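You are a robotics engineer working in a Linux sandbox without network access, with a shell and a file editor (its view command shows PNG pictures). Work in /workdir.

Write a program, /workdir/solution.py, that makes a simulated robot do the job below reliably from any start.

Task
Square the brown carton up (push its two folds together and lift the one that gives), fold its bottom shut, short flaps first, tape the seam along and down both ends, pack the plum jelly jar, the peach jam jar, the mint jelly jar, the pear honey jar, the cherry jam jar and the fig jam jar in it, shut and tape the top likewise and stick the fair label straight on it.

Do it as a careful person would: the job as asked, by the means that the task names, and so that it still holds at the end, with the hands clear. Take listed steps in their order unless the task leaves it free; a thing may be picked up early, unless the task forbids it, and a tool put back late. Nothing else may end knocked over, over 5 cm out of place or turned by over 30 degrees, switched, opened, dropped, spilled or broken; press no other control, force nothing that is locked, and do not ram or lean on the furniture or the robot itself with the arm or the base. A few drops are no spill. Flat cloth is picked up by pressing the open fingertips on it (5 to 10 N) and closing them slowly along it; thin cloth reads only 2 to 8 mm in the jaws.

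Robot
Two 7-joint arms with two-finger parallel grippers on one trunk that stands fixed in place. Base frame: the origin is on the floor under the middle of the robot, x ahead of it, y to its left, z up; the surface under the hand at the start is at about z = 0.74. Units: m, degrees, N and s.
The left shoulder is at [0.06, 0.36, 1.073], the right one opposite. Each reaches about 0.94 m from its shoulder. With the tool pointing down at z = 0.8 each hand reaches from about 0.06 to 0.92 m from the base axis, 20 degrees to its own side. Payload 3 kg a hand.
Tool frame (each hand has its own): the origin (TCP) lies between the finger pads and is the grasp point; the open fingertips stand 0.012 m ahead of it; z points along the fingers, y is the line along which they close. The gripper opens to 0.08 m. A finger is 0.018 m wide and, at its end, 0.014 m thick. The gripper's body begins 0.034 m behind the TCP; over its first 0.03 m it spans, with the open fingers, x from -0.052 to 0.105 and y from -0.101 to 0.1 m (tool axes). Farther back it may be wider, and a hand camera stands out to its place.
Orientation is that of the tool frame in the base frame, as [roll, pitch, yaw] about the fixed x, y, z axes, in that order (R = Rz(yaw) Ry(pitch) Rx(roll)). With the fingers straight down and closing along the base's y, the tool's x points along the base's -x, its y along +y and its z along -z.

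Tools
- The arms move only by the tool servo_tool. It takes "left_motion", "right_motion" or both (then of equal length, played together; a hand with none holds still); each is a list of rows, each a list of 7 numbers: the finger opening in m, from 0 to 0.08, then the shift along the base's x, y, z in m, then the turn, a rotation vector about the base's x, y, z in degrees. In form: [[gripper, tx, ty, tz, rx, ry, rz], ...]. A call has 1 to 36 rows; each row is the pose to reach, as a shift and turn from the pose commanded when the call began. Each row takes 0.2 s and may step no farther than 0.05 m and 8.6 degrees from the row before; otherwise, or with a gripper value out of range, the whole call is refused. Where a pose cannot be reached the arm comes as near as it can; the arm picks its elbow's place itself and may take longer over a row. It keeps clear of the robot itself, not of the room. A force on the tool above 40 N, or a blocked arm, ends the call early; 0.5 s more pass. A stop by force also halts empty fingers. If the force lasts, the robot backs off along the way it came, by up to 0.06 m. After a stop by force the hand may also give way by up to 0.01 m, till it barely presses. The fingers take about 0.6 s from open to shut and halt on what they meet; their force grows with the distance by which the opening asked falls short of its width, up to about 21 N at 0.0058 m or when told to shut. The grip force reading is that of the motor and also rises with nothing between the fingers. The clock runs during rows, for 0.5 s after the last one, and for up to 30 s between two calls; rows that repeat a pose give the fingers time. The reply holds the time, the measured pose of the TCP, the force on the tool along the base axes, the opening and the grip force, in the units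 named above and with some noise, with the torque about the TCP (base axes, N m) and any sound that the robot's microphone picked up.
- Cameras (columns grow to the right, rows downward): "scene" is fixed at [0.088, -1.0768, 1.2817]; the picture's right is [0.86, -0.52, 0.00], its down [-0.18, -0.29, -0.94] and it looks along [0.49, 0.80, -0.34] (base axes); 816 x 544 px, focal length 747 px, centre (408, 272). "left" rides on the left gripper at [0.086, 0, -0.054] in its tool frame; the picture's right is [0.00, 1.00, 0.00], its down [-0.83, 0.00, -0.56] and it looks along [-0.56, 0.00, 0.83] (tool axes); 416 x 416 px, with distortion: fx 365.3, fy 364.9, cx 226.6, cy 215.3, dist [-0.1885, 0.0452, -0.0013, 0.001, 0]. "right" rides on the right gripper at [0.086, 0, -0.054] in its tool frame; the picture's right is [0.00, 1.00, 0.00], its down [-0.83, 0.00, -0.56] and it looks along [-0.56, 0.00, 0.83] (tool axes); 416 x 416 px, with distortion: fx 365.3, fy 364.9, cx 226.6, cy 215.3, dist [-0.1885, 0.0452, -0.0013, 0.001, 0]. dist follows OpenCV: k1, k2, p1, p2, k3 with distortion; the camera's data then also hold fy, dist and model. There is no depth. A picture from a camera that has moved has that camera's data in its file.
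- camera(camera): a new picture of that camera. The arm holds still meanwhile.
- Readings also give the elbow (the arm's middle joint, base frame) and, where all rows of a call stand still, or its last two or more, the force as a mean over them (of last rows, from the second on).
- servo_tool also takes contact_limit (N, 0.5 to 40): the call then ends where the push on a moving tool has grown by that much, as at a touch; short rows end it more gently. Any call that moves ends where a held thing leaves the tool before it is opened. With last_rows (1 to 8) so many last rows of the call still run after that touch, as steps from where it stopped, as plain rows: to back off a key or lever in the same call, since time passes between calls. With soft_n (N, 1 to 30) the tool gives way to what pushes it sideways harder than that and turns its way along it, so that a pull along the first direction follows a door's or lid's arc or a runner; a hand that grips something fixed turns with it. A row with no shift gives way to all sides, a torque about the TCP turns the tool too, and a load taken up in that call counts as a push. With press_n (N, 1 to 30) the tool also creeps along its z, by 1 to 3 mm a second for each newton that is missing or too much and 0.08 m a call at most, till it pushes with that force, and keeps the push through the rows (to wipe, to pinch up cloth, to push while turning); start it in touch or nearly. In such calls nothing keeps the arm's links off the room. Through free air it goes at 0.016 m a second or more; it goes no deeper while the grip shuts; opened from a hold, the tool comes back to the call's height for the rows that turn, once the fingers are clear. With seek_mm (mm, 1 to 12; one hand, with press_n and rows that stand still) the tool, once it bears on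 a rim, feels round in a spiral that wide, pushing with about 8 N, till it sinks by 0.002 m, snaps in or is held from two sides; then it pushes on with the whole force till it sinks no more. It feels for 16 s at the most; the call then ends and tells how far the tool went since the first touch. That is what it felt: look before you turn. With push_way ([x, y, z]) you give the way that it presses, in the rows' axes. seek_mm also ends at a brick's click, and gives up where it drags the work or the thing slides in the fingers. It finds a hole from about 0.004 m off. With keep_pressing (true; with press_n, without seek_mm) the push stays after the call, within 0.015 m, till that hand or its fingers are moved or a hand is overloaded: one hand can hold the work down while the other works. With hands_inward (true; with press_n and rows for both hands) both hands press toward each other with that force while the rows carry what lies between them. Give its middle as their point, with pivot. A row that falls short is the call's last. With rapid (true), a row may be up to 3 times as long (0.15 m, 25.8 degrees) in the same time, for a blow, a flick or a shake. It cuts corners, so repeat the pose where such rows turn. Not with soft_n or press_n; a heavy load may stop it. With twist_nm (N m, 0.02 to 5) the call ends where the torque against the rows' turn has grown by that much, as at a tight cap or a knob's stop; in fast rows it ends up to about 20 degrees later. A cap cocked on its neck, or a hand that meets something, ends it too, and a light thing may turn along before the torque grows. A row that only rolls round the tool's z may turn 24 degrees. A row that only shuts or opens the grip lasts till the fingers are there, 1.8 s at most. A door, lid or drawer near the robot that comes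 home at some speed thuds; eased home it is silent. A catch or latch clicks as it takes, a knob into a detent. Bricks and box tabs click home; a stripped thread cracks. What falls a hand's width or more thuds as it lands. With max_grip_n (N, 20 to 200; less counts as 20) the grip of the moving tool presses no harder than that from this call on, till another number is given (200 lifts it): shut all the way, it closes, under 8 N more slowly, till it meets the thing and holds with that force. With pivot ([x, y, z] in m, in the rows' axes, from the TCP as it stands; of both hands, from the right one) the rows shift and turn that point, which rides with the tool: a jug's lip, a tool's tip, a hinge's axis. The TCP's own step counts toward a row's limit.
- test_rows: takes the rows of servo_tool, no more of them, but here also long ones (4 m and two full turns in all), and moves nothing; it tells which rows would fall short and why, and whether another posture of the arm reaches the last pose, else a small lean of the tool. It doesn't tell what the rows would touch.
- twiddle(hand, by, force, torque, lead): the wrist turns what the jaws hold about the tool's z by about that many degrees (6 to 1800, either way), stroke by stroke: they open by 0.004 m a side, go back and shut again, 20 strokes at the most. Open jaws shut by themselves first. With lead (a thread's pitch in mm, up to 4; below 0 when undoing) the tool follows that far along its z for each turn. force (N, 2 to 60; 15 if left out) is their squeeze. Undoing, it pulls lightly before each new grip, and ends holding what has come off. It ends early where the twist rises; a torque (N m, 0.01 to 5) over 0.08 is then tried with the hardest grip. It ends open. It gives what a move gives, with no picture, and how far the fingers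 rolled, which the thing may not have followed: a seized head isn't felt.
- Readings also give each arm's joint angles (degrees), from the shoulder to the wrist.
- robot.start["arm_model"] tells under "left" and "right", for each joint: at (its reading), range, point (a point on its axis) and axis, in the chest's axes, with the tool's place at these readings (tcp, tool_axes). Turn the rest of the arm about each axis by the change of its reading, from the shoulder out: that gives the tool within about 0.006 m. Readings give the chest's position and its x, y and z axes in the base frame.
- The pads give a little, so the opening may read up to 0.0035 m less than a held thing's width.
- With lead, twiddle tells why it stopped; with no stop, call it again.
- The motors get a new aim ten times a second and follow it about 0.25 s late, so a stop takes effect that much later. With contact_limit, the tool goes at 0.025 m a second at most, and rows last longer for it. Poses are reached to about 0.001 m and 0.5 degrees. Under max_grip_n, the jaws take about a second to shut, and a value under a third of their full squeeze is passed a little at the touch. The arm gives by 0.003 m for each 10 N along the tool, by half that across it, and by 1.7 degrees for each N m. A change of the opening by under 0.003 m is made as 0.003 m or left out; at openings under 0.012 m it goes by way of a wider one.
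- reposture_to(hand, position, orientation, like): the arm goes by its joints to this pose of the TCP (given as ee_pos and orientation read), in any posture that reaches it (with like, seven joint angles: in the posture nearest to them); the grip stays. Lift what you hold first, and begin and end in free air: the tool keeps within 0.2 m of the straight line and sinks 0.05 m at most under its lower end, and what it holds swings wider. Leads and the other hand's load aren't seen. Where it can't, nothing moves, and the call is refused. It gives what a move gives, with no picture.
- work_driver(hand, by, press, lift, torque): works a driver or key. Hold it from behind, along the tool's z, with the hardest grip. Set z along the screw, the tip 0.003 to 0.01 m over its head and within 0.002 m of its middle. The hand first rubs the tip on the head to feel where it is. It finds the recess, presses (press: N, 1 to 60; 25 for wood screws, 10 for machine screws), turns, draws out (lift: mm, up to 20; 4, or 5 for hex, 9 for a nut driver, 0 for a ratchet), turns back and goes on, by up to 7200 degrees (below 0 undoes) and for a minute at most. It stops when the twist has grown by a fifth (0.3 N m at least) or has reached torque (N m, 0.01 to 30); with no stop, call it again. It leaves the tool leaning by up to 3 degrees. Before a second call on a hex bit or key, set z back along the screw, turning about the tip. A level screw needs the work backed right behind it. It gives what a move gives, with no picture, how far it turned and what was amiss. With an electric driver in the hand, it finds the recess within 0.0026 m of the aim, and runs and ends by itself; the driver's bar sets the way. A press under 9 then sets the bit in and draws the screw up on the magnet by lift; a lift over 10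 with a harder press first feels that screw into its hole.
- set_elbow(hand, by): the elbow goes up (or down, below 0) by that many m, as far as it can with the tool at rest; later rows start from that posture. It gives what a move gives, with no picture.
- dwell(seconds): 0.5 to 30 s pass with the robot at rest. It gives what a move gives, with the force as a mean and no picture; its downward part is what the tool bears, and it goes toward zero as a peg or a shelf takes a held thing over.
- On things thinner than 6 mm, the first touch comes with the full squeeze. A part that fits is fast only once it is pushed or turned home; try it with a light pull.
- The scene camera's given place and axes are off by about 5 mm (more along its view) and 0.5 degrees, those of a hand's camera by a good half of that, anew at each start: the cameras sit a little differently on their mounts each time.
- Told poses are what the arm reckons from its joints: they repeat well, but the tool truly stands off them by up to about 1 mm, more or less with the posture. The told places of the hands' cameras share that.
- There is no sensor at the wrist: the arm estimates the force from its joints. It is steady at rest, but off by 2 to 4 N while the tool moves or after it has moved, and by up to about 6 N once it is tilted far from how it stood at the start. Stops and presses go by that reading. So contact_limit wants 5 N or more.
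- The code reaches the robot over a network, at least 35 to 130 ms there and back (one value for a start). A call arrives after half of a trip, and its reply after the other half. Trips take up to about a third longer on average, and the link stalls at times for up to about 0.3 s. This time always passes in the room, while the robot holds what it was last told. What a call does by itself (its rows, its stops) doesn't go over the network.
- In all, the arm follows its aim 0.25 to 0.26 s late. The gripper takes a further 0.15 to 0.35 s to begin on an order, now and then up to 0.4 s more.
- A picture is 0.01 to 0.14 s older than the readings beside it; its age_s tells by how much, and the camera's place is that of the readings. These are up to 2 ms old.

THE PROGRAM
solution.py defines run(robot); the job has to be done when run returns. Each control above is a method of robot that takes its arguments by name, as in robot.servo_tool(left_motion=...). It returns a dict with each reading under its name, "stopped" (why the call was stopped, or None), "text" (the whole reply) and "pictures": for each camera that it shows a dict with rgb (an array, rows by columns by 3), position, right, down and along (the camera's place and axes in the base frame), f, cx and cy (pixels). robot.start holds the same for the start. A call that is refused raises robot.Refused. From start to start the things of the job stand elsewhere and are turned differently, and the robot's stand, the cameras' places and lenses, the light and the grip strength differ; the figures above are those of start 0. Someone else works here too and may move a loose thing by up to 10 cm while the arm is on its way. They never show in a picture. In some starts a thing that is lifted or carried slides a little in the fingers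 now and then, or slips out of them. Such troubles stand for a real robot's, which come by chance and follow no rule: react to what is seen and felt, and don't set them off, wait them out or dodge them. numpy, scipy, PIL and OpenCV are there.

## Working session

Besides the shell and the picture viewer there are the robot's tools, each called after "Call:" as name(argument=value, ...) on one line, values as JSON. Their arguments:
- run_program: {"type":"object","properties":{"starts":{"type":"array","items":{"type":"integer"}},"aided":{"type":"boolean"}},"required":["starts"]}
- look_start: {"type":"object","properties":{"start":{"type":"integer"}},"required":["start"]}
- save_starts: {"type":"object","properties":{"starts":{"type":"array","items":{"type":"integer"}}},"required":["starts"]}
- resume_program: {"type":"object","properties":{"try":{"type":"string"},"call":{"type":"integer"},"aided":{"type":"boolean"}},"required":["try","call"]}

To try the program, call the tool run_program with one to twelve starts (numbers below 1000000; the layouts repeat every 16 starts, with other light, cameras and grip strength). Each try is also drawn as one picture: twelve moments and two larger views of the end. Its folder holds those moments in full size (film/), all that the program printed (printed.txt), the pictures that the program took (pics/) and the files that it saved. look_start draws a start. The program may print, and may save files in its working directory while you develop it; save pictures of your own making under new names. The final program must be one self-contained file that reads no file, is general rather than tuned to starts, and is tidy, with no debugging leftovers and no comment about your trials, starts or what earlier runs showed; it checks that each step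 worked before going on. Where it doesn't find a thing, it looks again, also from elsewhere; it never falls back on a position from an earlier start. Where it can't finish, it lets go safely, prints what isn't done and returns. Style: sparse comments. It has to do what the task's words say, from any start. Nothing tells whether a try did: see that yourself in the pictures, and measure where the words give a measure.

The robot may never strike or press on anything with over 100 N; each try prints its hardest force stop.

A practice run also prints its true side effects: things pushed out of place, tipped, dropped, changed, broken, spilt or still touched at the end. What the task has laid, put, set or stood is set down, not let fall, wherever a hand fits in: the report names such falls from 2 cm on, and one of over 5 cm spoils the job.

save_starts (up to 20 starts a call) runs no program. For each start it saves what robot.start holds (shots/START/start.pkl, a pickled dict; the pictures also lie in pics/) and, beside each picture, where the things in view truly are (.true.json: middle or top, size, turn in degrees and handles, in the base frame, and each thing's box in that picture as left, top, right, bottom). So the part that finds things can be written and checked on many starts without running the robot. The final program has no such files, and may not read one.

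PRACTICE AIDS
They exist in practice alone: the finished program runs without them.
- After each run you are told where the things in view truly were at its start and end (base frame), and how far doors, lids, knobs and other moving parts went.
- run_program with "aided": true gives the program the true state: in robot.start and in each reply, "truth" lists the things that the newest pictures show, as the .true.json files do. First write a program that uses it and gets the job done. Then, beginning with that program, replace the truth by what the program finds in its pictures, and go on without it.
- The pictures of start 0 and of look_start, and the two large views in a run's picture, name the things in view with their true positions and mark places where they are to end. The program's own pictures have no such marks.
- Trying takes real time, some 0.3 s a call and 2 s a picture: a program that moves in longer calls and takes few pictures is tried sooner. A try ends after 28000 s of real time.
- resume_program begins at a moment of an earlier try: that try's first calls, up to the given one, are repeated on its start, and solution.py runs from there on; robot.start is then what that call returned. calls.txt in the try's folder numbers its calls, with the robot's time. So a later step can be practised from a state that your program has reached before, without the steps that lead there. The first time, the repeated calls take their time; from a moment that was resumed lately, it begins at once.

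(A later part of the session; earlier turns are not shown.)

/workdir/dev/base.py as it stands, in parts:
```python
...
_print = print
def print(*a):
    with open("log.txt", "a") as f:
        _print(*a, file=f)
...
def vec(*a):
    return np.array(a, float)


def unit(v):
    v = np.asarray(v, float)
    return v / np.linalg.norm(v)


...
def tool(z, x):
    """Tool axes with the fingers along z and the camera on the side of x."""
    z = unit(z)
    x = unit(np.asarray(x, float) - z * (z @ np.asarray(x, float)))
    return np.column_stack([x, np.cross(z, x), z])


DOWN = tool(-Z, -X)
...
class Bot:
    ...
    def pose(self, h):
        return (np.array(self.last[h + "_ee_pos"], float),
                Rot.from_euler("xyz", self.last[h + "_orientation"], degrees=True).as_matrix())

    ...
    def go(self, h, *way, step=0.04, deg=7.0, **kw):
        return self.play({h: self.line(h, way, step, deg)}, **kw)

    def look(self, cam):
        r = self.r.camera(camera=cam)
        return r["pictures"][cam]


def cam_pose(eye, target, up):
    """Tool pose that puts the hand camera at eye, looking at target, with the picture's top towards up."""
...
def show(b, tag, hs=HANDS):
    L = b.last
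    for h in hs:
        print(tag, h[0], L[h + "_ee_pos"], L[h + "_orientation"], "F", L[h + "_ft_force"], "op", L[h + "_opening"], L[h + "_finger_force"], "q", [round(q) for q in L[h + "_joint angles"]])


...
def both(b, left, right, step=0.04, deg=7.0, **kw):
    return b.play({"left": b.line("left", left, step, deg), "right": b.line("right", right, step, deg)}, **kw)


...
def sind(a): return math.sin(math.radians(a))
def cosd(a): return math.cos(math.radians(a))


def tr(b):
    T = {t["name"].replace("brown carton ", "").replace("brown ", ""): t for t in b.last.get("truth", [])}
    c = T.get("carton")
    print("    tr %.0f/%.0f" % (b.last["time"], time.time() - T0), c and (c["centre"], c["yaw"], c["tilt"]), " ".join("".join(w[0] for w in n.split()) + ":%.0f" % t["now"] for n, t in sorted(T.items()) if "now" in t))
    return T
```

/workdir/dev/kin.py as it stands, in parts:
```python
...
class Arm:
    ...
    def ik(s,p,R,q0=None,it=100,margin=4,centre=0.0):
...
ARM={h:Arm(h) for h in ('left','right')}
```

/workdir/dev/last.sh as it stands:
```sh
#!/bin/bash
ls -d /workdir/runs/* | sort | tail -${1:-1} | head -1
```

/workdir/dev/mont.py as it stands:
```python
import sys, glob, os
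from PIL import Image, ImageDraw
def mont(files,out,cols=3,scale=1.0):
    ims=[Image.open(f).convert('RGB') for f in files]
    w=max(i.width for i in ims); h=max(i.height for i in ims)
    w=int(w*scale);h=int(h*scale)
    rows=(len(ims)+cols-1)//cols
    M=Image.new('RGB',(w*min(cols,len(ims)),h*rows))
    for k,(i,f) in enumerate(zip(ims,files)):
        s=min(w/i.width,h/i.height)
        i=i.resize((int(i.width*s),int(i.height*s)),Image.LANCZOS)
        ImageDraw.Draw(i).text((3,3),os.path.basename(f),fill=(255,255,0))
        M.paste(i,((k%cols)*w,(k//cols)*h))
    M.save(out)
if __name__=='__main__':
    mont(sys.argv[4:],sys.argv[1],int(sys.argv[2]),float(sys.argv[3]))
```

View /workdir/start0/pics/000_scene.png

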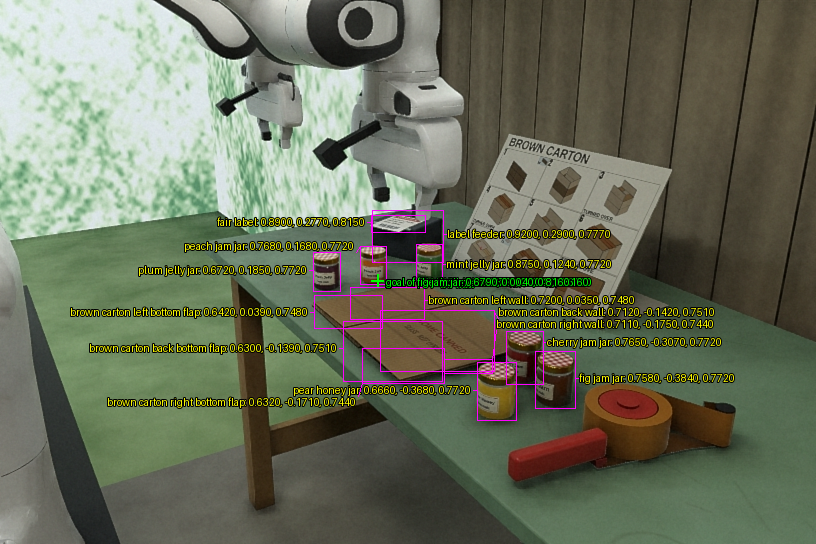

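```bash
cd /workdir; python dev/mont.py v/m.png 2 1.4 start0/pics/000_left.png start0/pics/000_right.png; ls runs/011_start12 runs/011_start12/pics; cat runs/011_start12/log.txt | cut -c1-260 | head -40
```

```text
runs/011_start12:
calls.txt
film
film.png
log.txt
pics
printed.txt
solution.py

runs/011_start12/pics:
000_left.json
000_left.png
000_right.json
000_right.png
000_scene.json
000_scene.png
005_left.json
005_left.png
011_left.json
011_left.png
016_left.json
016_left.png
020_left.json
020_left.png
022_left.json
022_left.png
024_left.json
024_left.png
027_left.json
027_left.png
029_left.json
029_left.png
031_left.json
031_left.png
ready l [0.566, -0.2989, 0.942] [162.3, 20.3, 83.8] F [0.4, 0.7, 0.3] op 0.08 0.2 q [30, 53, 32, 72, -37, 36, -22]
ready r [0.6259, -0.4976, 0.9974] [89.8, -60.2, -179.6] F [-1.6, 0.2, -7.5] op 0.022 29.3 q [-36, 42, 2, 90, 64, 114, 13]
near r [0.6269, -0.4989, 0.9637] [84.4, -57.3, -175.7] F [-0.5, -4.6, 7.3] op 0.0229 28.9 q [-37, 46, 3, 89, 65, 114, 9]
z0.753 r [0.6268, -0.4989, 0.957] [83.9, -57.2, -175.2] F [-1.0, -1.3, 8.3] op 0.0236 28.6 q [-37, 47, 3, 88, 65, 114, 8]
z0.750 r [0.628, -0.4983, 0.9513] [84.7, -57.2, -176.4] F [3.8, 0.9, -1.2] op 0.0242 29.4 q [-37, 48, 3, 88, 65, 114, 8]
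z0.747 r [0.6264, -0.499, 0.9485] [86.1, -57.8, -177.6] F [2.3, -2.8, 1.5] op 0.0242 29.7 q [-37, 47, 3, 89, 65, 113, 8]
z0.744 r [0.6273, -0.4982, 0.9463] [85.3, -57.4, -177.0] F [0.6, -0.1, 2.1] op 0.0242 28.9 q [-37, 48, 3, 88, 65, 113, 8]
x0.680 r [0.6062, -0.4984, 0.945] [87.4, -58.3, -178.6] F [1.4, -1.3, -1.9] op 0.0257 28.8 q [-37, 45, 2, 93, 63, 112, 6]
x0.650 r [0.5762, -0.4991, 0.9452] [87.6, -58.3, -178.8] F [1.7, -2.6, -0.3] op 0.0257 29.3 q [-38, 41, 1, 99, 61, 113, 3]
x0.610 r [0.5353, -0.4991, 0.9436] [89.7, -60.0, -179.7] F [-1.9, 1.1, -8.1] op 0.022 29.3 q [-38, 37, 0, 106, 58, 112, 0]
lift r [0.5357, -0.4992, 0.9618] [89.6, -60.0, -179.6] F [-1.3, -0.5, -8.3] op 0.022 28.9 q [-38, 35, 0, 107, 58, 113, 2]
out r [0.3986, -0.4989, 0.9128] [89.9, -35.1, 180.0] F [-1.9, -0.3, -9.3] op 0.022 29.0 q [-45, 29, -3, 125, 46, 110, -38]
down r [0.3995, -0.4985, 0.8478] [90.0, -35.4, -179.8] F [-2.5, 0.4, -6.8] op 0.022 28.9 q [-45, 39, -2, 121, 45, 105, -42]
b40 r [0.4419, -0.4983, 0.8821] [90.3, -51.0, -179.6] F [-4.7, 1.1, -9.4] op 0.0226 29.4 q [-41, 37, -3, 117, 49, 109, -21]
b25 r [0.492, -0.4988, 0.9046] [89.2, -66.0, -178.6] F [-5.8, 1.0, -3.0] op 0.0232 29.5 q [-39, 38, -3, 111, 54, 111, 0]
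b10 r [0.547, -0.4981, 0.9141] [84.9, -81.0, -174.6] F [-7.0, -1.8, 0.4] op 0.0239 28.7 q [-36, 42, -2, 102, 59, 113, 20]
away r [0.5175, -0.4989, 0.9024] [88.9, -80.0, -178.7] F [-1.9, 2.1, -5.6] op 0.0232 29.1 q [-35, 41, -5, 107, 57, 112, 15]
[{'name': 'plum jelly jar', 'centre': [0.68, 0.143, 0.772], 'size': [0.052, 0.052, 0.065], 'yaw': -65.0, 'tilt': 0, 'foot_top_z': [0.74, 0.805]}, {'name': 'brown carton inside', 'top': [0.71, -0.028, 0.816], 'size': [0.198, 0.133], 'yaw': -90.0}, {'name': 'pea
```

View /workdir/v/m.png

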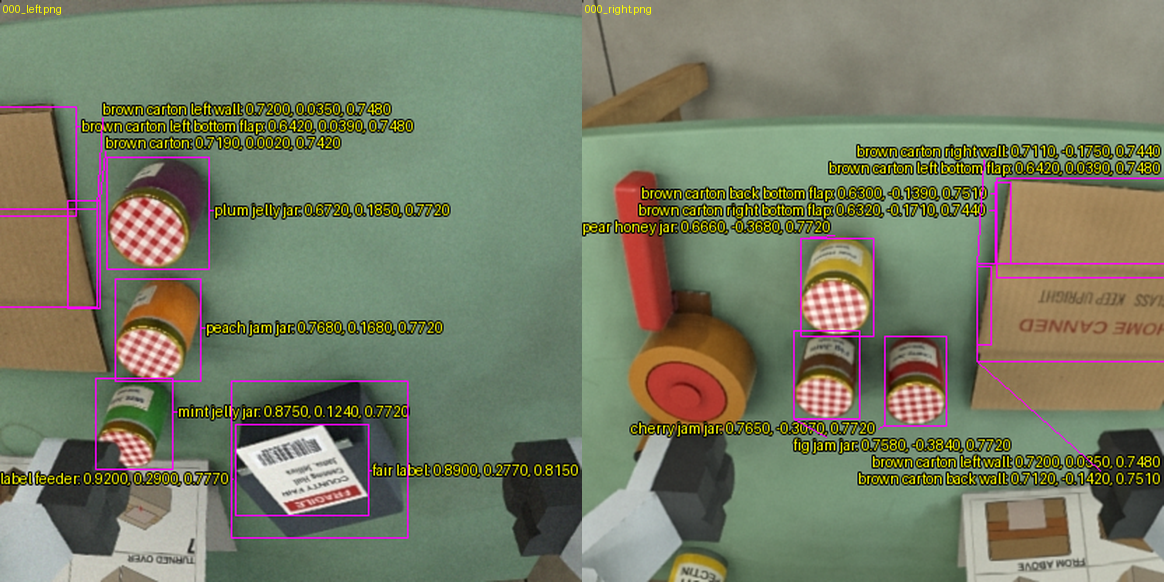

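```bash
cd /workdir; python dev/mont.py v/m.png 4 0.9 runs/011_start12/pics/0{05,11,16,20,22,24,27,29}_left.png; ls runs/011_start12/film
```

```text
00_0s.png
01_0s.png
02_10s.png
03_10s.png
04_16s.png
05_16s.png
06_25s.png
07_25s.png
08_30s.png
09_30s.png
10_33s.png
11_33s.png
```

View /workdir/v/m.png

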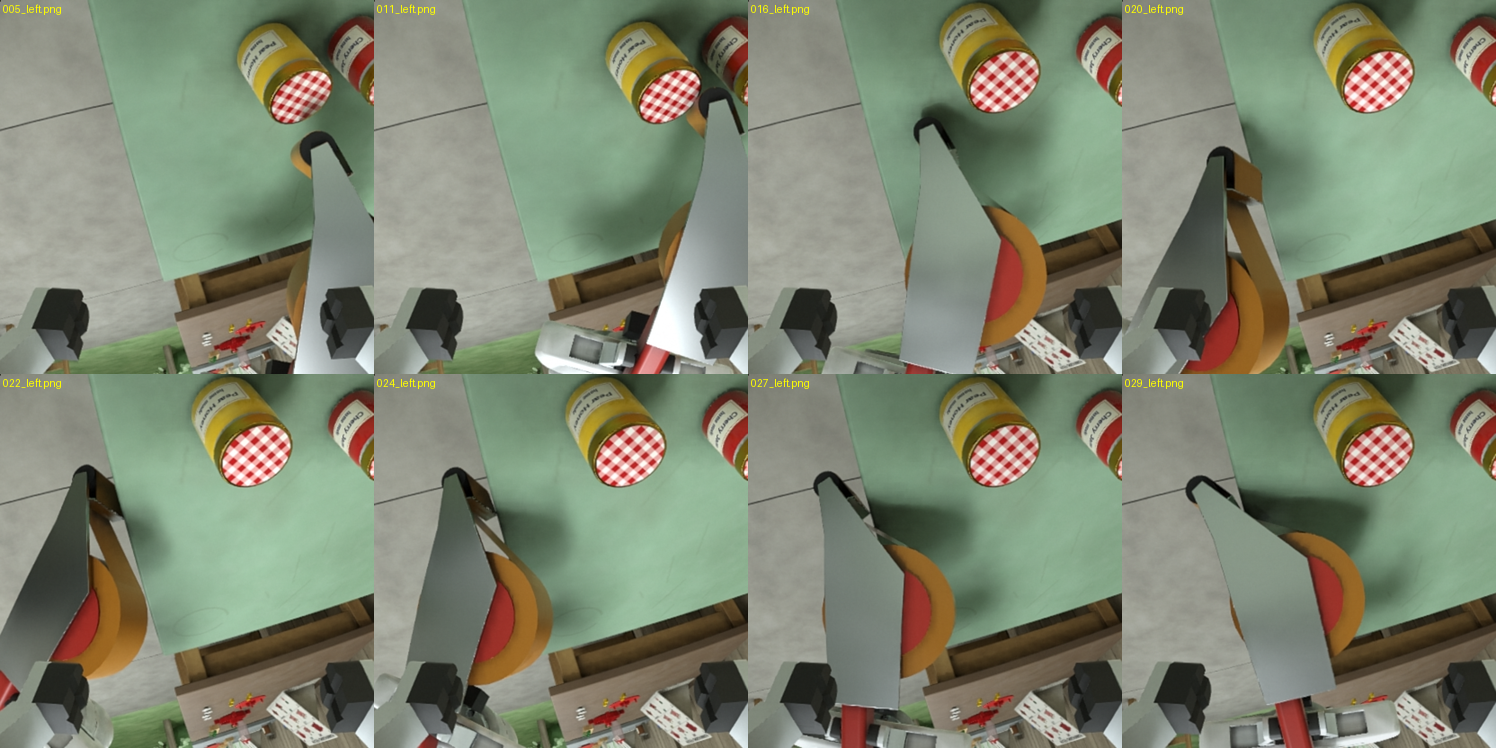

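View /workdir/runs/011_start12/film.png

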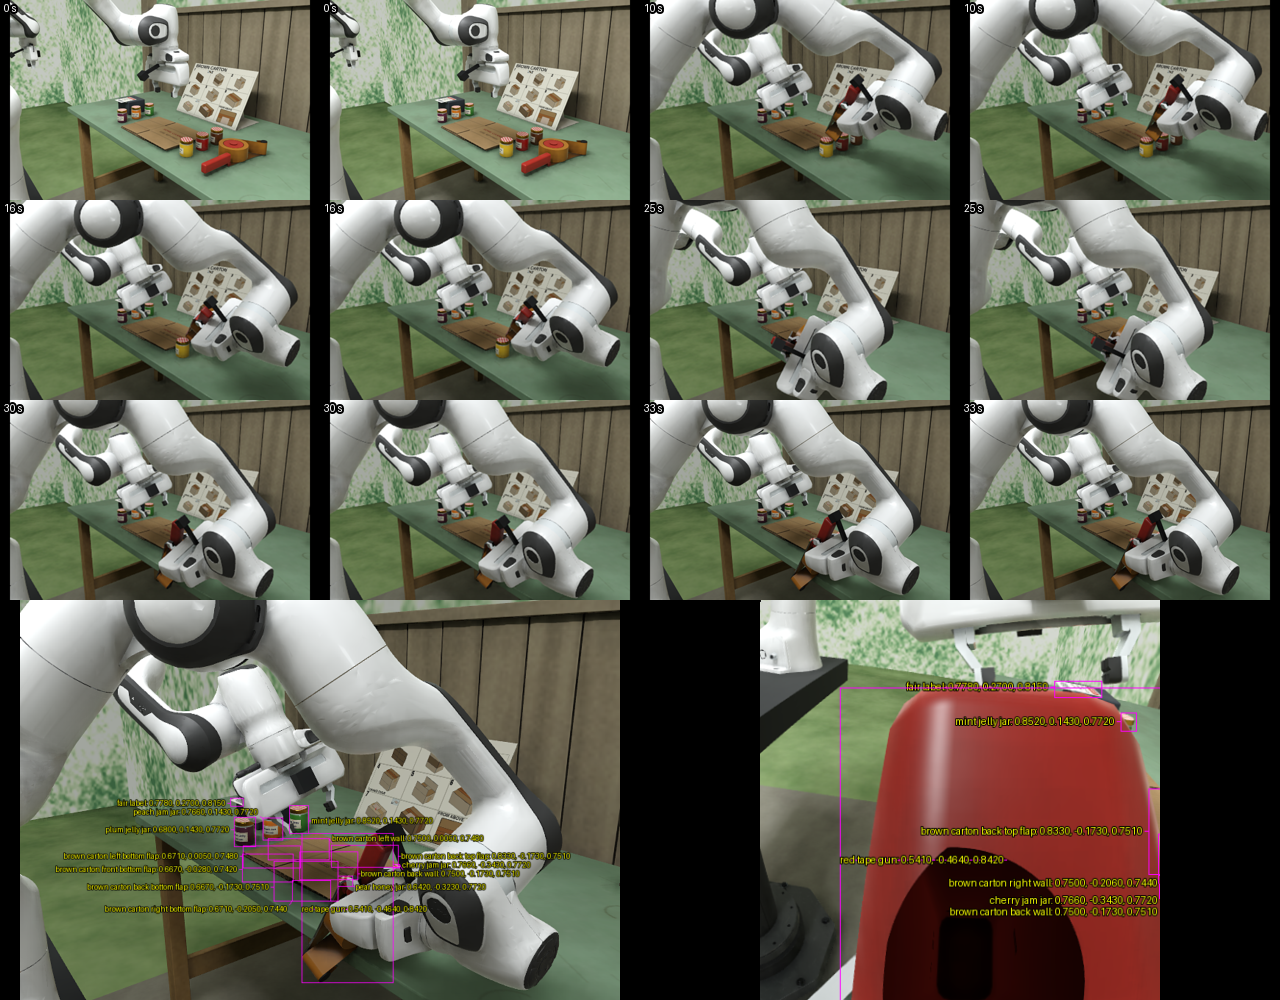

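```bash
cd /workdir; cat > dev/gunh.py <<'EOF'
ROLLER_G = vec(0.208, -0.034, 0.0)
GRIP_G = vec(0.033, 0.0, -0.004)
def gunR(t, beta):
    gx = -(Z*cosd(beta) + t*sind(beta)); gz = np.cross(Z, t)
    return np.column_stack([gx, np.cross(gz, gx), gz])
def gun(c, t, beta):
    G = gunR(t, beta)
    return (np.asarray(c, float) + G @ (GRIP_G - ROLLER_G), G @ DOWN)
def showt(b, tag, h='right'):
    L = b.last
    g = [t for t in L.get('truth', []) if 'gun' in t['name']]
    p, R = b.pose(h); pc, Rc = b.cmd[h]
    print(tag, 'dp', np.round((p-pc)*1000,1), 'dR', np.round(Rot.from_matrix(R@Rc.T).as_rotvec(degrees=True),1), 'F', L[h+'_ft_force'], 'T', L[h+'_ft_torque'], 'op', L[h+'_opening'], L[h+'_finger_force'], g and (np.round(R.T@(vec(*g[0]['centre'])-p),4), g[0]['yaw'], g[0]['tilt']))
EOF
cat > dev/e1.py <<'EOF'
def run(robot):
    b = Bot(robot)
    x=0.70+GRIP_G[0]; z=0.768+GRIP_G[2]
    p,R=cam_pose(vec(0.70,-0.20,0.90),vec(0.78,-0.49,0.80),Z)
    both(b,[(vec(0.66,0.0,1.0),),(p,R)],[(vec(x,-0.49,0.9), DOWN,0.036),(vec(x,-0.49,0.82),)])
    b.look('left')
    b.go('right',(vec(x,-0.49,z),),step=0.02); showt(b,'at')
    b.go('right',(None,None,0.0)); b.look('left'); showt(b,'grip')
    b.go('right',(vec(x,-0.49,z+0.04),),step=0.008); showt(b,'lift'); b.look('left')
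    b.last=robot.dwell(seconds=3); showt(b,'wait'); b.look('left'); b.look('right')
    t=Y; x=0.75
    hold=tool(vec(0,-sind(35),-cosd(35)),vec(0,-1,0.5))
    both(b,[(vec(0.70,0.0,0.98),),(vec(x,0.04,0.85),hold)],[(vec(0.733,-0.49,0.92),)]); showt(b,'up')
    b.go('right',gun((x,-0.21,0.86),t,0)); showt(b,'ready'); show(b,'ready')
    b.look('scene')
    b.go('left',(vec(x,0.04,0.775),));b.go('left',(vec(x,0.04,0.7615),),step=0.005); show(b,'hold',['left'])
    b.go('right',gun((x,-0.21,0.78),t,0),step=0.02); showt(b,'near')
    for z in (0.768,0.765,0.762,0.760):
        b.go('right',gun((x,-0.21,z),t,0),step=0.004); showt(b,'z%.3f'%z)
    b.look('scene')
    for y in (-0.20,-0.18,-0.15,-0.12):
        b.go('right',gun((x,y,0.760),t,0),step=0.008); showt(b,'y%.3f'%y)
    b.look('scene')
    b.go('right',gun((x,-0.11,0.79),t,0),step=0.005); showt(b,'lift')
    b.look('scene')
    print(b.last['text'])
EOF
cat dev/base.py dev/gunh.py dev/e1.py > solution.py
cat > /tmp/k.py <<'EOF'
import sys; sys.path.insert(0,'/workdir/dev')
exec(open('/workdir/dev/base.py').read().replace('def print(*a)','def print_(*a)')); exec(open('/workdir/dev/gunh.py').read())
from kin import *
q=None
for c,be in [((0.75,-0.21,0.86),0),((0.75,-0.21,0.76),0),((0.75,-0.1,0.76),0),((0.75,-0.1,0.76),-40),((0.70,-0.2,0.79),-25),((0.7,0.05,0.79),55)]:
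    p,R=gun(c,Y,be); q,e=ARM['right'].ik(p,R,q); print(c,be,q.round(),round(e,4))
hold=tool(vec(0,-sind(35),-cosd(35)),vec(0,-1,0.5)); print(hold, ARM['left'].ik(vec(0.75,0.04,0.76),hold))
p,R=cam_pose(vec(0.70,-0.20,0.90),vec(0.78,-0.49,0.80),Z); print(p,R,ARM['left'].ik(p,R))
EOF
python /tmp/k.py
```

```text
(0.75, -0.21, 0.86) 0 [  70.   37.  -62.  117. -160.   40.   17.] 0.0043
(0.75, -0.21, 0.76) 0 [  64.   48.  -53.  116. -157.   49.   22.] 0.0
(0.75, -0.1, 0.76) 0 [  69.   50.  -51.  108. -143.   42.   11.] 0.0
(0.75, -0.1, 0.76) -40 [  53.   49.  -40.  114. -155.   56.   57.] 0.0
(0.7, -0.2, 0.79) -25 [  75.   56.  -65.  129. -160.   53.   64.] 0.0
(0.7, 0.05, 0.79) 55 [ 85.  79. -65.  75. -70.  25. -91.] 0.0
[[ 0.     -1.      0.    ]
 [-0.8192 -0.     -0.5736]
 [ 0.5736  0.     -0.8192]] (array([13.9781, 60.5835,  8.7426, 75.4485, 41.4738, 40.629 , 76.3254]), np.float64(9.142693844690169e-05))
[ 0.72   -0.2727  0.832 ] [[-0.0725 -0.964   0.2559]
 [ 0.2627 -0.2659 -0.9275]
 [ 0.9622  0.      0.2725]] (array([ 29.0039,  95.    ,  35.8022,  28.    , 104.679 ,  48.5231,  31.7013]), np.float64(0.019395074911923993))
```

```bash
cd /workdir; cat > dev/e1.py <<'EOF'
def run(robot):
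    b = Bot(robot)
    x=0.70+GRIP_G[0]; z=0.768+GRIP_G[2]
    p,R=cam_pose(vec(0.66,-0.16,0.98),vec(0.76,-0.49,0.80),Z)
    both(b,[(vec(0.66,0.0,1.0),),(p,R)],[(vec(x,-0.49,0.9), DOWN,0.036),(vec(x,-0.49,0.82),)])
    b.go('right',(vec(x,-0.49,z),),step=0.02); showt(b,'at')
    b.go('right',(None,None,0.0)); b.look('left'); showt(b,'grip')
    b.go('right',(vec(x,-0.49,z+0.04),),step=0.008); showt(b,'lift')
    b.last=robot.dwell(seconds=3); showt(b,'wait'); b.look('left'); b.look('right')
    t=-X; y=-0.12
    p,R=cam_pose(vec(0.70,0.16,0.93),vec(0.78,y,0.77),Z)
    both(b,[(p,R)],[(vec(0.733,-0.49,0.92),)]); showt(b,'up')
    b.go('right',gun((0.84,-0.3,0.90),t,0),gun((0.84,y,0.84),t,0)); showt(b,'ready'); show(b,'ready')
    b.look('left')
    b.go('right',gun((0.84,y,0.78),t,0),step=0.02); showt(b,'near')
    for z in (0.768,0.765,0.762,0.760):
        b.go('right',gun((0.84,y,z),t,0),step=0.004); showt(b,'z%.3f'%z)
    b.look('left')
    for x in (0.83,0.81,0.78,0.75):
        b.go('right',gun((x,y,0.760),t,0),step=0.008); showt(b,'x%.3f'%x); tr(b)
    b.look('left')
    b.go('right',gun((0.74,y,0.79),t,0),step=0.005); showt(b,'lift'); tr(b)
    b.look('left')
    print(b.last['text'])
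EOF
cat dev/base.py dev/gunh.py dev/e1.py > solution.py
cat > /tmp/k.py <<'EOF'
import sys; sys.path.insert(0,'/workdir/dev')
exec(open('/workdir/dev/base.py').read().replace('def print(*a)','def print_(*a)')); exec(open('/workdir/dev/gunh.py').read())
from kin import *
print(ARM['right'].rng.T)
q=None
for c,be in [((0.84,-0.3,0.9),0),((0.84,-0.12,0.76),0),((0.75,-0.12,0.76),0),((0.75,-0.1,0.76),-40)]:
    p,R=gun(c,-X,be); q,e=ARM['right'].ik(p,R,q); print(c,be,q.round(),round(e,4))
for e,t in [((0.66,-0.16,0.98),(0.76,-0.49,0.80)),((0.70,0.16,0.93),(0.78,-0.12,0.77))]:
    p,R=cam_pose(vec(*e),vec(*t),Z); print(p,R[:,2],ARM['left'].ik(p,R))
EOF
python /tmp/k.py
```

```text
[[-164.  -99. -164.    6. -164.  -33. -209.]
 [ 164.   99.  164.  174.  164.  179.  119.]]
(0.84, -0.3, 0.9) 0 [-26.  90.  90.  28.   0.  85.  90.] 0.014
(0.84, -0.12, 0.76) 0 [-12.  95.  73.  28.  16.  72.  77.] 0.0137
(0.75, -0.12, 0.76) 0 [-37.  86.  72.  77.  21.  54.  69.] 0.0
(0.75, -0.1, 0.76) -40 [ -8.  95.  59.  28.  32.  67. 110.] 0.0345
[ 0.6784 -0.2208  0.9008] [ 0.2881 -0.9506  0.1155] (array([ 14.2261,  66.1347,  34.6254,  72.5862, 116.6607,  45.9262,  18.3726]), np.float64(2.416933108215506e-06))
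[0.717  0.1005 0.8495] [ 0.2735 -0.9572  0.0943] (array([-10.6998,  55.198 ,  20.7189,  96.9711, 100.1346,  72.0034,  24.6273]), np.float64(1.885041933844839e-05))
```

```bash
cd /workdir; cat > dev/e1.py <<'EOF'
def run(robot):
    b = Bot(robot)
    x=0.70+GRIP_G[0]; z=0.768+GRIP_G[2]
    p,R=cam_pose(vec(0.66,-0.16,0.98),vec(0.76,-0.49,0.80),Z)
    both(b,[(vec(0.66,0.0,1.0),),(p,R)],[(vec(x,-0.49,0.9), DOWN,0.036),(vec(x,-0.49,0.82),)])
    b.go('right',(vec(x,-0.49,z),),step=0.02); showt(b,'at')
    b.go('right',(None,None,0.0)); b.look('left'); showt(b,'grip')
    b.go('right',(vec(x,-0.49,z+0.04),),step=0.008); showt(b,'lift')
    b.last=robot.dwell(seconds=3); showt(b,'wait'); b.look('left'); b.look('right')
    t=unit(vec(-1,1,0)); c=vec(0.81,-0.21,0)
    p,R=cam_pose(vec(0.80,0.10,0.97),vec(0.78,-0.18,0.77),Z)
    both(b,[(p,R)],[(vec(0.733,-0.49,0.92),)]); showt(b,'up')
    b.go('right',gun((0.8,-0.3,0.90),t,0),gun(c+0.84*Z,t,0)); showt(b,'ready'); show(b,'ready')
    b.look('left')
    b.go('right',gun(c+0.78*Z,t,0),step=0.02); showt(b,'near')
    for z in (0.768,0.765,0.762,0.760):
        b.go('right',gun(c+z*Z,t,0),step=0.004); showt(b,'z%.3f'%z)
    b.look('left')
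    for s in (0.01,0.03,0.06,0.09):
        b.go('right',gun(c+s*t+0.76*Z,t,0),step=0.008); showt(b,'s%.3f'%s); tr(b)
    b.look('left')
    b.go('right',gun(c+0.1*t+0.79*Z,t,0),step=0.005); showt(b,'lift'); tr(b)
    b.look('left')
    print(b.last['text'])
EOF
cat dev/base.py dev/gunh.py dev/e1.py > solution.py
cat > /tmp/k.py <<'EOF'
import sys; sys.path.insert(0,'/workdir/dev')
exec(open('/workdir/dev/base.py').read().replace('def print(*a)','def print_(*a)')); exec(open('/workdir/dev/gunh.py').read())
from kin import *
q=None
for c,be in [((0.8,-0.3,0.9),0),((0.81,-0.21,0.76),0),((0.75,-0.15,0.76),0),((0.75,-0.15,0.76),-40)]:
    p,R=gun(c,unit(vec(-1,1,0)),be); q,e=ARM['right'].ik(p,R,q); print(c,be,q.round(),round(e,4))
for e,t in [((0.80,0.10,0.97),(0.78,-0.18,0.77))]:
    p,R=cam_pose(vec(*e),vec(*t),Z); print(p,R[:,2],ARM['left'].ik(p,R))
EOF
python /tmp/k.py
```

```text
(0.8, -0.3, 0.9) 0 [-10.  29.   4.  99. 115.  59.  44.] 0.0
(0.81, -0.21, 0.76) 0 [ -5.  45.   8.  93. 125.  58.  30.] 0.0
(0.75, -0.15, 0.76) 0 [ -3.  38.  11. 106. 133.  58.  21.] 0.0
(0.75, -0.15, 0.76) -40 [ -9.  55.  12.  85. 121.  58.  67.] 0.0001
[0.7963 0.048  0.8828] [-0.0712 -0.9972 -0.0221] (array([-0.9137, 73.2306, 19.058 , 53.8481, 74.4544, 78.0685, 55.3682]), np.float64(2.0814722254902354e-05))
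```

Call:
run_program(starts=[12], aided=true)

```text
start 12: the program ran to its end; ended at 37 s after 25 calls; force stops 0; side effects: fair gun is still touched; picture: runs/012_start12/film.png
truly, at the start (base frame, m): plum jelly jar middle [0.68, 0.143, 0.772], turned -65.0 degrees; brown carton inside top [0.71, -0.028, 0.816], turned -90.0 degrees; peach jam jar middle [0.766, 0.143, 0.772], turned -52.0 degrees; mint jelly jar middle [0.852, 0.143, 0.772], turned -74.0 degrees; pear honey jar middle [0.68, -0.343, 0.772], turned -120.0 degrees; cherry jam jar middle [0.766, -0.343, 0.772], turned -102.0 degrees; fig jam jar middle [0.852, -0.343, 0.772], turned -115.0 degrees; fair label middle [0.778, 0.27, 0.815], turned -90.0 degrees; brown carton right bottom flap middle [0.671, -0.205, 0.744], turned to -0.0 degrees (shut 90.0, open 0.0); brown carton back bottom flap middle [0.667, -0.173, 0.751], turned to 0.0 degrees (shut 90.0, open 0.0); brown carton back wall middle [0.75, -0.173, 0.751], turned to 178.0 degrees (shut 90.0, open 0.0); red tape gun middle [0.768, -0.475, 0.769], turned 0.0 degrees; brown carton back top flap middle [0.833, -0.173, 0.751], turned to 0.0 degrees (shut 90.0, open 0.0); brown carton front bottom flap middle [0.667, -0.028, 0.742], turned to 0.0 degrees (shut 90.0, open 0.0); brown carton left bottom flap middle [0.671, 0.005, 0.748], turned to 0.0 degrees (shut 90.0, open 0.0); brown carton left wall middle [0.75, 0.005, 0.748], turned to 2.0 degrees (shut 90.0, open 0.0)
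truly, at the end (base frame, m): plum jelly jar middle [0.68, 0.143, 0.772], turned -65.0 degrees; brown carton inside top [0.71, -0.028, 0.816], turned -90.0 degrees; peach jam jar middle [0.766, 0.143, 0.772], turned -52.0 degrees; mint jelly jar middle [0.852, 0.143, 0.772], turned -74.0 degrees; pear honey jar middle [0.68, -0.343, 0.772], turned -120.0 degrees; cherry jam jar middle [0.766, -0.343, 0.772], turned -102.0 degrees; fig jam jar middle [0.852, -0.343, 0.772], turned -115.0 degrees; fair label middle [0.778, 0.27, 0.815], turned -90.0 degrees; red tape gun middle [0.775, -0.176, 0.929], turned 34.0 degrees; brown carton left top flap middle [0.829, 0.005, 0.748], turned to 0.0 degrees (shut 90.0, open 0.0); brown carton left wall middle [0.75, 0.005, 0.748], turned to 2.0 degrees (shut 90.0, open 0.0); brown carton front top flap middle [0.833, -0.028, 0.742], turned to -0.0 degrees (shut 90.0, open 0.0); brown carton left bottom flap middle [0.671, 0.005, 0.748], turned to 0.0 degrees (shut 90.0, open 0.0); brown carton front bottom flap middle [0.667, -0.028, 0.742], turned to -0.0 degrees (shut 90.0, open 0.0); brown carton back wall middle [0.75, -0.173, 0.751], turned to 178.0 degrees (shut 90.0, open 0.0); brown carton back top flap middle [0.833, -0.173, 0.75], turned to 0.4 degrees (shut 90.0, open 0.0)
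truly, parts that move: brown carton right bottom flap turns from 90 (shut) to 0 (open) degrees: -0 at the start, -0 to -0 on the way, -0 at the end; brown carton back bottom flap turns from 90 (shut) to 0 (open) degrees: 0 at the start, 0 to 0 on the way, 0 at the end; brown carton back wall turns from 90 (shut) to 0 (open) degrees: 178 at the start, 178 to 178 on the way, 178 at the end; brown carton back top flap turns from 90 (shut) to 0 (open) degrees: 0 at the start, 0 to 0.4 on the way, 0.4 at the end; brown carton front bottom flap turns from 90 (shut) to 0 (open) degrees: 0 at the start, 0 to 0 on the way, -0 at the end; brown carton left bottom flap turns from 90 (shut) to 0 (open) degrees: 0 at the start, 0 to 0 on the way, 0 at the end; brown carton left wall turns from 90 (shut) to 0 (open) degrees: 2 at the start, 2 to 2 on the way, 2 at the end; brown carton left top flap turns from 90 (shut) to 0 (open) degrees: 0 at the start, 0 to 0 on the way, 0 at the end
```

```bash
cd /workdir; d=$(dev/last.sh); cut -c1-230 $d/log.txt; ls $d/pics/*.png; python dev/mont.py v/m.png 4 0.9 $(ls $d/pics/*.png | grep -v /000_)
```

```text
at dp [0.3 0.4 0.2] dR [-0.2 -0.   0.1] F [-0.3, 1.4, -2.8] T [-0.09, -0.08, 0.1] op 0.0357 0.0 (array([-0.0347,  0.0145, -0.0049]), 0.0, 0)
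grip dp [-0.1  0.2  0. ] dR [-0.  -0.1 -0. ] F [-0.5, 0.8, -0.1] T [0.01, 0.05, 0.07] op 0.022 28.9 (array([-0.0351,  0.0168, -0.0049]), 0.0, 0)
lift dp [ 0.3 -0.4  0.3] dR [ 0.1 -0.2  0. ] F [0.4, 1.7, -5.7] T [-0.24, 0.1, 0.01] op 0.022 28.8 (array([-0.0357,  0.0174, -0.0045]), 0.0, 0)
wait dp [ 0.2 -0.1 -0.1] dR [ 0.1 -0.1  0. ] F [0.3, 1.4, -5.2] T [-0.19, 0.1, 0.01] op 0.022 29.0 (array([-0.0358,  0.0171, -0.005 ]), 0.0, 0)
up dp [0.1 0.4 0.5] dR [ 0.1 -0.1  0. ] F [-3.1, 1.0, -5.3] T [-0.19, -0.02, 0.03] op 0.022 29.1 (array([-0.0349,  0.0166, -0.0044]), 0.0, 0)
ready dp [-0.4  0.8  0.2] dR [ 0.1 -0.2 -0.1] F [-2.0, 0.6, -8.2] T [0.31, -0.16, -0.32] op 0.022 29.1 (array([-0.0352,  0.0177, -0.0044]), 34.0, 90)
ready l [0.7966, 0.0492, 0.8827] [178.6, -88.9, -92.6] F [1.1, 0.2, -0.4] op 0.08 0.2 q [-14, 81, 48, 56, 46, 67, 60]
ready r [0.8365, -0.2304, 1.0152] [16.5, -89.8, -151.6] F [-2.0, 0.6, -8.2] op 0.022 29.1 q [-18, 39, 25, 95, 118, 48, 31]
near dp [ 0.1 -0.1  0.8] dR [-0.  -0.  -0.1] F [-2.0, -0.6, -9.2] T [0.46, -0.16, -0.2] op 0.022 28.7 (array([-0.0358,  0.0175, -0.0047]), 23.0, 90)
z0.768 dp [ 0.   0.1 -0.4] dR [-0.  -0.  -0.2] F [-2.9, 0.5, -7.1] T [0.31, 0.0, -0.31] op 0.022 28.9 (array([-0.0356,  0.0177, -0.0047]), 23.0, 90)
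z0.765 dp [ 0.2  0.2 -0.3] dR [ 0.  -0.  -0.1] F [-3.2, -0.2, -7.5] T [0.39, -0.03, -0.27] op 0.022 28.9 (array([-0.0357,  0.0176, -0.005 ]), 33.0, 90)
z0.762 dp [0.5 0.1 1.9] dR [0.  0.  0.1] F [-2.3, -1.2, -3.2] T [0.42, 0.04, -0.16] op 0.022 29.3 (array([-0.0359,  0.0173, -0.0052]), 51.0, 90)
z0.760 dp [ 0.8 -0.2  3.8] dR [ 0.1  0.1 -0. ] F [-2.5, -1.4, 2.0] T [0.42, 0.17, -0.15] op 0.022 28.9 (array([-0.0358,  0.017 , -0.0052]), 86.0, 90)
s0.010 dp [0.6 0.9 3.9] dR [ 0.2 -0.1 -0.1] F [-2.9, 0.0, 1.2] T [0.51, -0.12, -0.46] op 0.022 29.4 (array([-0.0349,  0.0173, -0.0052]), 55.0, 90)
    tr 31/47 None btf:0 bw:178 fbf:-0 ftf:-0 lbf:0 ltf:0 lw:2
s0.030 dp [0.9 0.4 4.7] dR [ 0.4 -0.1 -0.1] F [-1.9, -0.8, 3.8] T [0.47, -0.03, -0.38] op 0.022 29.1 (array([-0.0356,  0.0169, -0.0051]), 61.0, 91)
    tr 32/49 None btf:0 bw:178 fbf:-0 ftf:-0 lbf:0 ltf:0 lw:2
s0.060 dp [1.4 0.5 5.2] dR [ 0.3 -0.1 -0. ] F [-1.7, -1.7, 3.4] T [0.62, 0.04, -0.3] op 0.022 29.7 (array([-0.0351,  0.0177, -0.0047]), 67.0, 91)
    tr 34/52 None btf:0 bw:178 fbf:-0 ftf:-0 lbf:0 ltf:0 lw:2
s0.090 dp [1.7 0.9 6.1] dR [ 0.3 -0.1 -0. ] F [-2.2, -1.4, 4.9] T [0.61, -0.15, -0.3] op 0.022 28.9 (array([-0.035 ,  0.018 , -0.0053]), 57.0, 91)
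    tr 35/54 None btf:0 bw:178 fbf:-0 ftf:-0 lbf:0 ltf:0 lw:2
lift dp [ 0.1  0.  -0.9] dR [-0.  -0.  -0.1] F [-4.4, -1.4, -7.8] T [0.32, -0.08, -0.34] op 0.022 28.9 (array([-0.0351,  0.0171, -0.0048]), 36.0, 90)
    tr 37/58 None btf:0 bw:178 fbf:-0 ftf:-0 lbf:0 ltf:0 lw:2
time: 37.0
left_ee_pos: [0.7963, 0.0479, 0.8823]
left_orientation: [176.9, -88.9, -91.1]
left_ft_force: [0.2, -0.4, -0.9]
left_ft_torque: [0.04, 0.18, -0.06]
left_opening: 0.08
left_finger_force: 0.0
left_joint angles: [-13.9, 81.3, 47.8, 55.4, 45.6, 67.2, 60.6]
left_elbow: [0.3859, 0.378, 1.066]
right_ee_pos: [0.7663, -0.1605, 0.9641]
right_orientation: [173.2, -90.0, 51.7]
right_ft_force: [-4.4, -1.4, -7.8]
right_ft_torque: [0.32, -0.08, -0.34]
right_opening: 0.022
right_finger_force: 28.9
right_joint angles: [-17.7, 36.5, 29.5, 108.0, 129.8, 50.4, 16.0]
right_elbow: [0.306, -0.3962, 1.284]
right joints allow a turn about the tool's z of: [160.0, -240.0]
chest position: [0.0002, -0.0003, 1.0729]
chest axes: [[1.0, 0.0, -0.0002], [0.0, 1.0, 0.0], [0.0002, 0.0, 1.0]]
/workdir/runs/012_start12/pics/000_left.png
/workdir/runs/012_start12/pics/000_right.png
/workdir/runs/012_start12/pics/000_scene.png
/workdir/runs/012_start12/pics/006_left.png
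/workdir/runs/012_start12/pics/010_left.png
/workdir/runs/012_start12/pics/011_right.png
/workdir/runs/012_start12/pics/016_left.png
/workdir/runs/012_start12/pics/022_left.png
/workdir/runs/012_start12/pics/028_left.png
/workdir/runs/012_start12/pics/031_left.png
```

View /workdir/v/m.png

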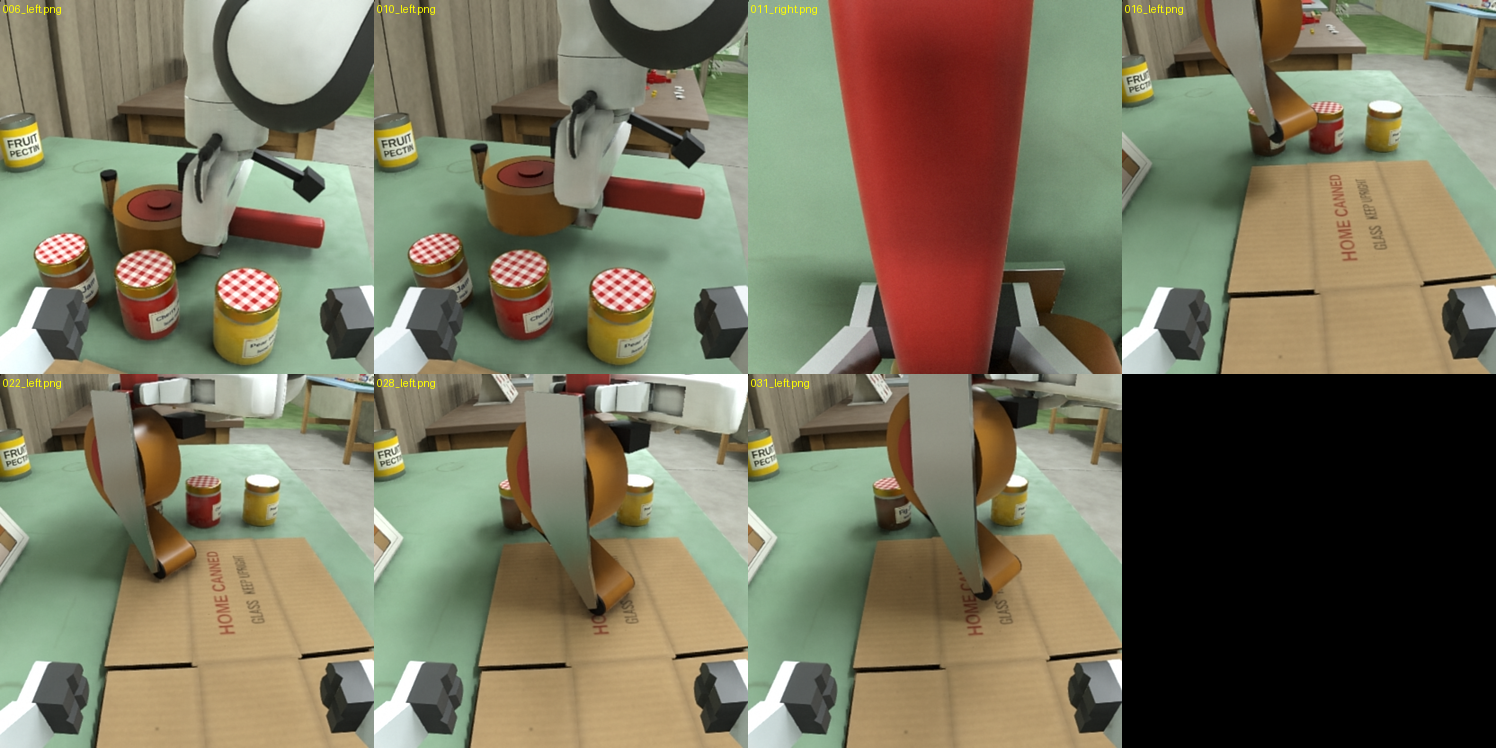

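```bash
cd /workdir; d=$(dev/last.sh); sed -n 10,20p $d/calls.txt | cut -c1-150; cat > dev/e1.py <<'EOF'
def run(robot):
    b = Bot(robot)
    b.grip['right']=0.0
    t=unit(vec(-1,1,0)); c=vec(0.79,-0.19,0)
    def stroke(tag,c,t,be,s,z=0.760):
        b.go('right',gun(c+0.80*Z,t,be)); b.go('right',gun(c+0.772*Z,t,be),step=0.02); showt(b,tag+' near')
        b.go('right',gun(c+z*Z,t,be),step=0.004); showt(b,tag+' down')
        b.go('right',gun(c+s*t+z*Z,t,be),step=0.008); showt(b,tag+' rolled')
        b.look('left')
        b.go('right',gun(c+s*t+0.79*Z,t,be),step=0.01); showt(b,tag+' up')
        b.look('left')
    stroke('back',c+0.05*t,t,0,-0.05)
    stroke('b-35',c,t,-35,0.05,0.762)
    stroke('b+45',c,t,45,0.05,0.761)
    stroke('alongY',vec(0.75,-0.2,0),Y,10,0.08,0.759)
    b.look('scene')
EOF
cat dev/base.py dev/gunh.py dev/e1.py > solution.py
```

```text
10 19.2 s servo_tool
11 24.9 s servo_tool
12 25.0 s camera
13 26.2 s servo_tool
14 27.6 s servo_tool
15 28.4 s servo_tool
16 29.2 s servo_tool
17 29.9 s servo_tool
18 30.0 s camera
19 31.0 s servo_tool
20 32.2 s servo_tool
```

Call:
resume_program(try="012_start12", call=12, aided=true)

```text
start 12: the program ran to its end; ended at 57 s after 29 calls; force stops 0; side effects: fair gun is still touched; picture: runs/013_start12/film.png
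truly, at the start (base frame, m): plum jelly jar middle [0.68, 0.143, 0.772], turned -65.0 degrees; brown carton inside top [0.71, -0.028, 0.816], turned -90.0 degrees; peach jam jar middle [0.766, 0.143, 0.772], turned -52.0 degrees; mint jelly jar middle [0.852, 0.143, 0.772], turned -74.0 degrees; pear honey jar middle [0.68, -0.343, 0.772], turned -120.0 degrees; cherry jam jar middle [0.766, -0.343, 0.772], turned -102.0 degrees; fig jam jar middle [0.852, -0.343, 0.772], turned -115.0 degrees; fair label middle [0.778, 0.27, 0.815], turned -90.0 degrees; brown carton right bottom flap middle [0.671, -0.205, 0.744], turned to -0.0 degrees (shut 90.0, open 0.0); brown carton back bottom flap middle [0.667, -0.173, 0.751], turned to 0.0 degrees (shut 90.0, open 0.0); brown carton back wall middle [0.75, -0.173, 0.751], turned to 178.0 degrees (shut 90.0, open 0.0); red tape gun middle [0.768, -0.475, 0.769], turned 0.0 degrees; brown carton back top flap middle [0.833, -0.173, 0.751], turned to 0.0 degrees (shut 90.0, open 0.0); brown carton front bottom flap middle [0.667, -0.028, 0.742], turned to 0.0 degrees (shut 90.0, open 0.0); brown carton left bottom flap middle [0.671, 0.005, 0.748], turned to 0.0 degrees (shut 90.0, open 0.0); brown carton left wall middle [0.75, 0.005, 0.748], turned to 2.0 degrees (shut 90.0, open 0.0)
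truly, at the end (base frame, m): brown carton inside top [0.71, -0.028, 0.816], turned -90.0 degrees; pear honey jar middle [0.68, -0.343, 0.772], turned -120.0 degrees; cherry jam jar middle [0.766, -0.343, 0.772], turned -102.0 degrees; fig jam jar middle [0.852, -0.343, 0.772], turned -115.0 degrees; red tape gun middle [0.749, -0.147, 0.913], turned -84.0 degrees; brown carton left top flap middle [0.829, 0.005, 0.748], turned to 0.0 degrees (shut 90.0, open 0.0); brown carton left wall middle [0.75, 0.005, 0.748], turned to 2.0 degrees (shut 90.0, open 0.0); brown carton front top flap middle [0.833, -0.028, 0.742], turned to 0.0 degrees (shut 90.0, open 0.0); brown carton left bottom flap middle [0.671, 0.005, 0.748], turned to 0.0 degrees (shut 90.0, open 0.0); brown carton back wall middle [0.75, -0.173, 0.751], turned to 178.0 degrees (shut 90.0, open 0.0); brown carton front bottom flap middle [0.667, -0.028, 0.742], turned to 0.0 degrees (shut 90.0, open 0.0); brown carton back top flap middle [0.833, -0.173, 0.751], turned to 0.0 degrees (shut 90.0, open 0.0); brown carton back bottom flap middle [0.667, -0.173, 0.751], turned to 0.0 degrees (shut 90.0, open 0.0); brown carton right bottom flap middle [0.671, -0.205, 0.744], turned to 0.0 degrees (shut 90.0, open 0.0); leaflet middle [1.119, -0.1, 0.873], turned -90.0 degrees
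truly, parts that move: brown carton right bottom flap turns from 90 (shut) to 0 (open) degrees: -0 at the start, -0 to -0 on the way, 0 at the end; brown carton back bottom flap turns from 90 (shut) to 0 (open) degrees: 0 at the start, 0 to 0 on the way, 0 at the end; brown carton back wall turns from 90 (shut) to 0 (open) degrees: 178 at the start, 178 to 178 on the way, 178 at the end; brown carton back top flap turns from 90 (shut) to 0 (open) degrees: 0 at the start, 0 to 0 on the way, 0 at the end; brown carton front bottom flap turns from 90 (shut) to 0 (open) degrees: 0 at the start, 0 to 0 on the way, 0 at the end; brown carton left bottom flap turns from 90 (shut) to 0 (open) degrees: 0 at the start, 0 to 0 on the way, 0 at the end; brown carton left wall turns from 90 (shut) to 0 (open) degrees: 2 at the start, 2 to 2 on the way, 2 at the end; brown carton left top flap turns from 90 (shut) to 0 (open) degrees: 0 at the start, 0 to 0 on the way, 0 at the end
```

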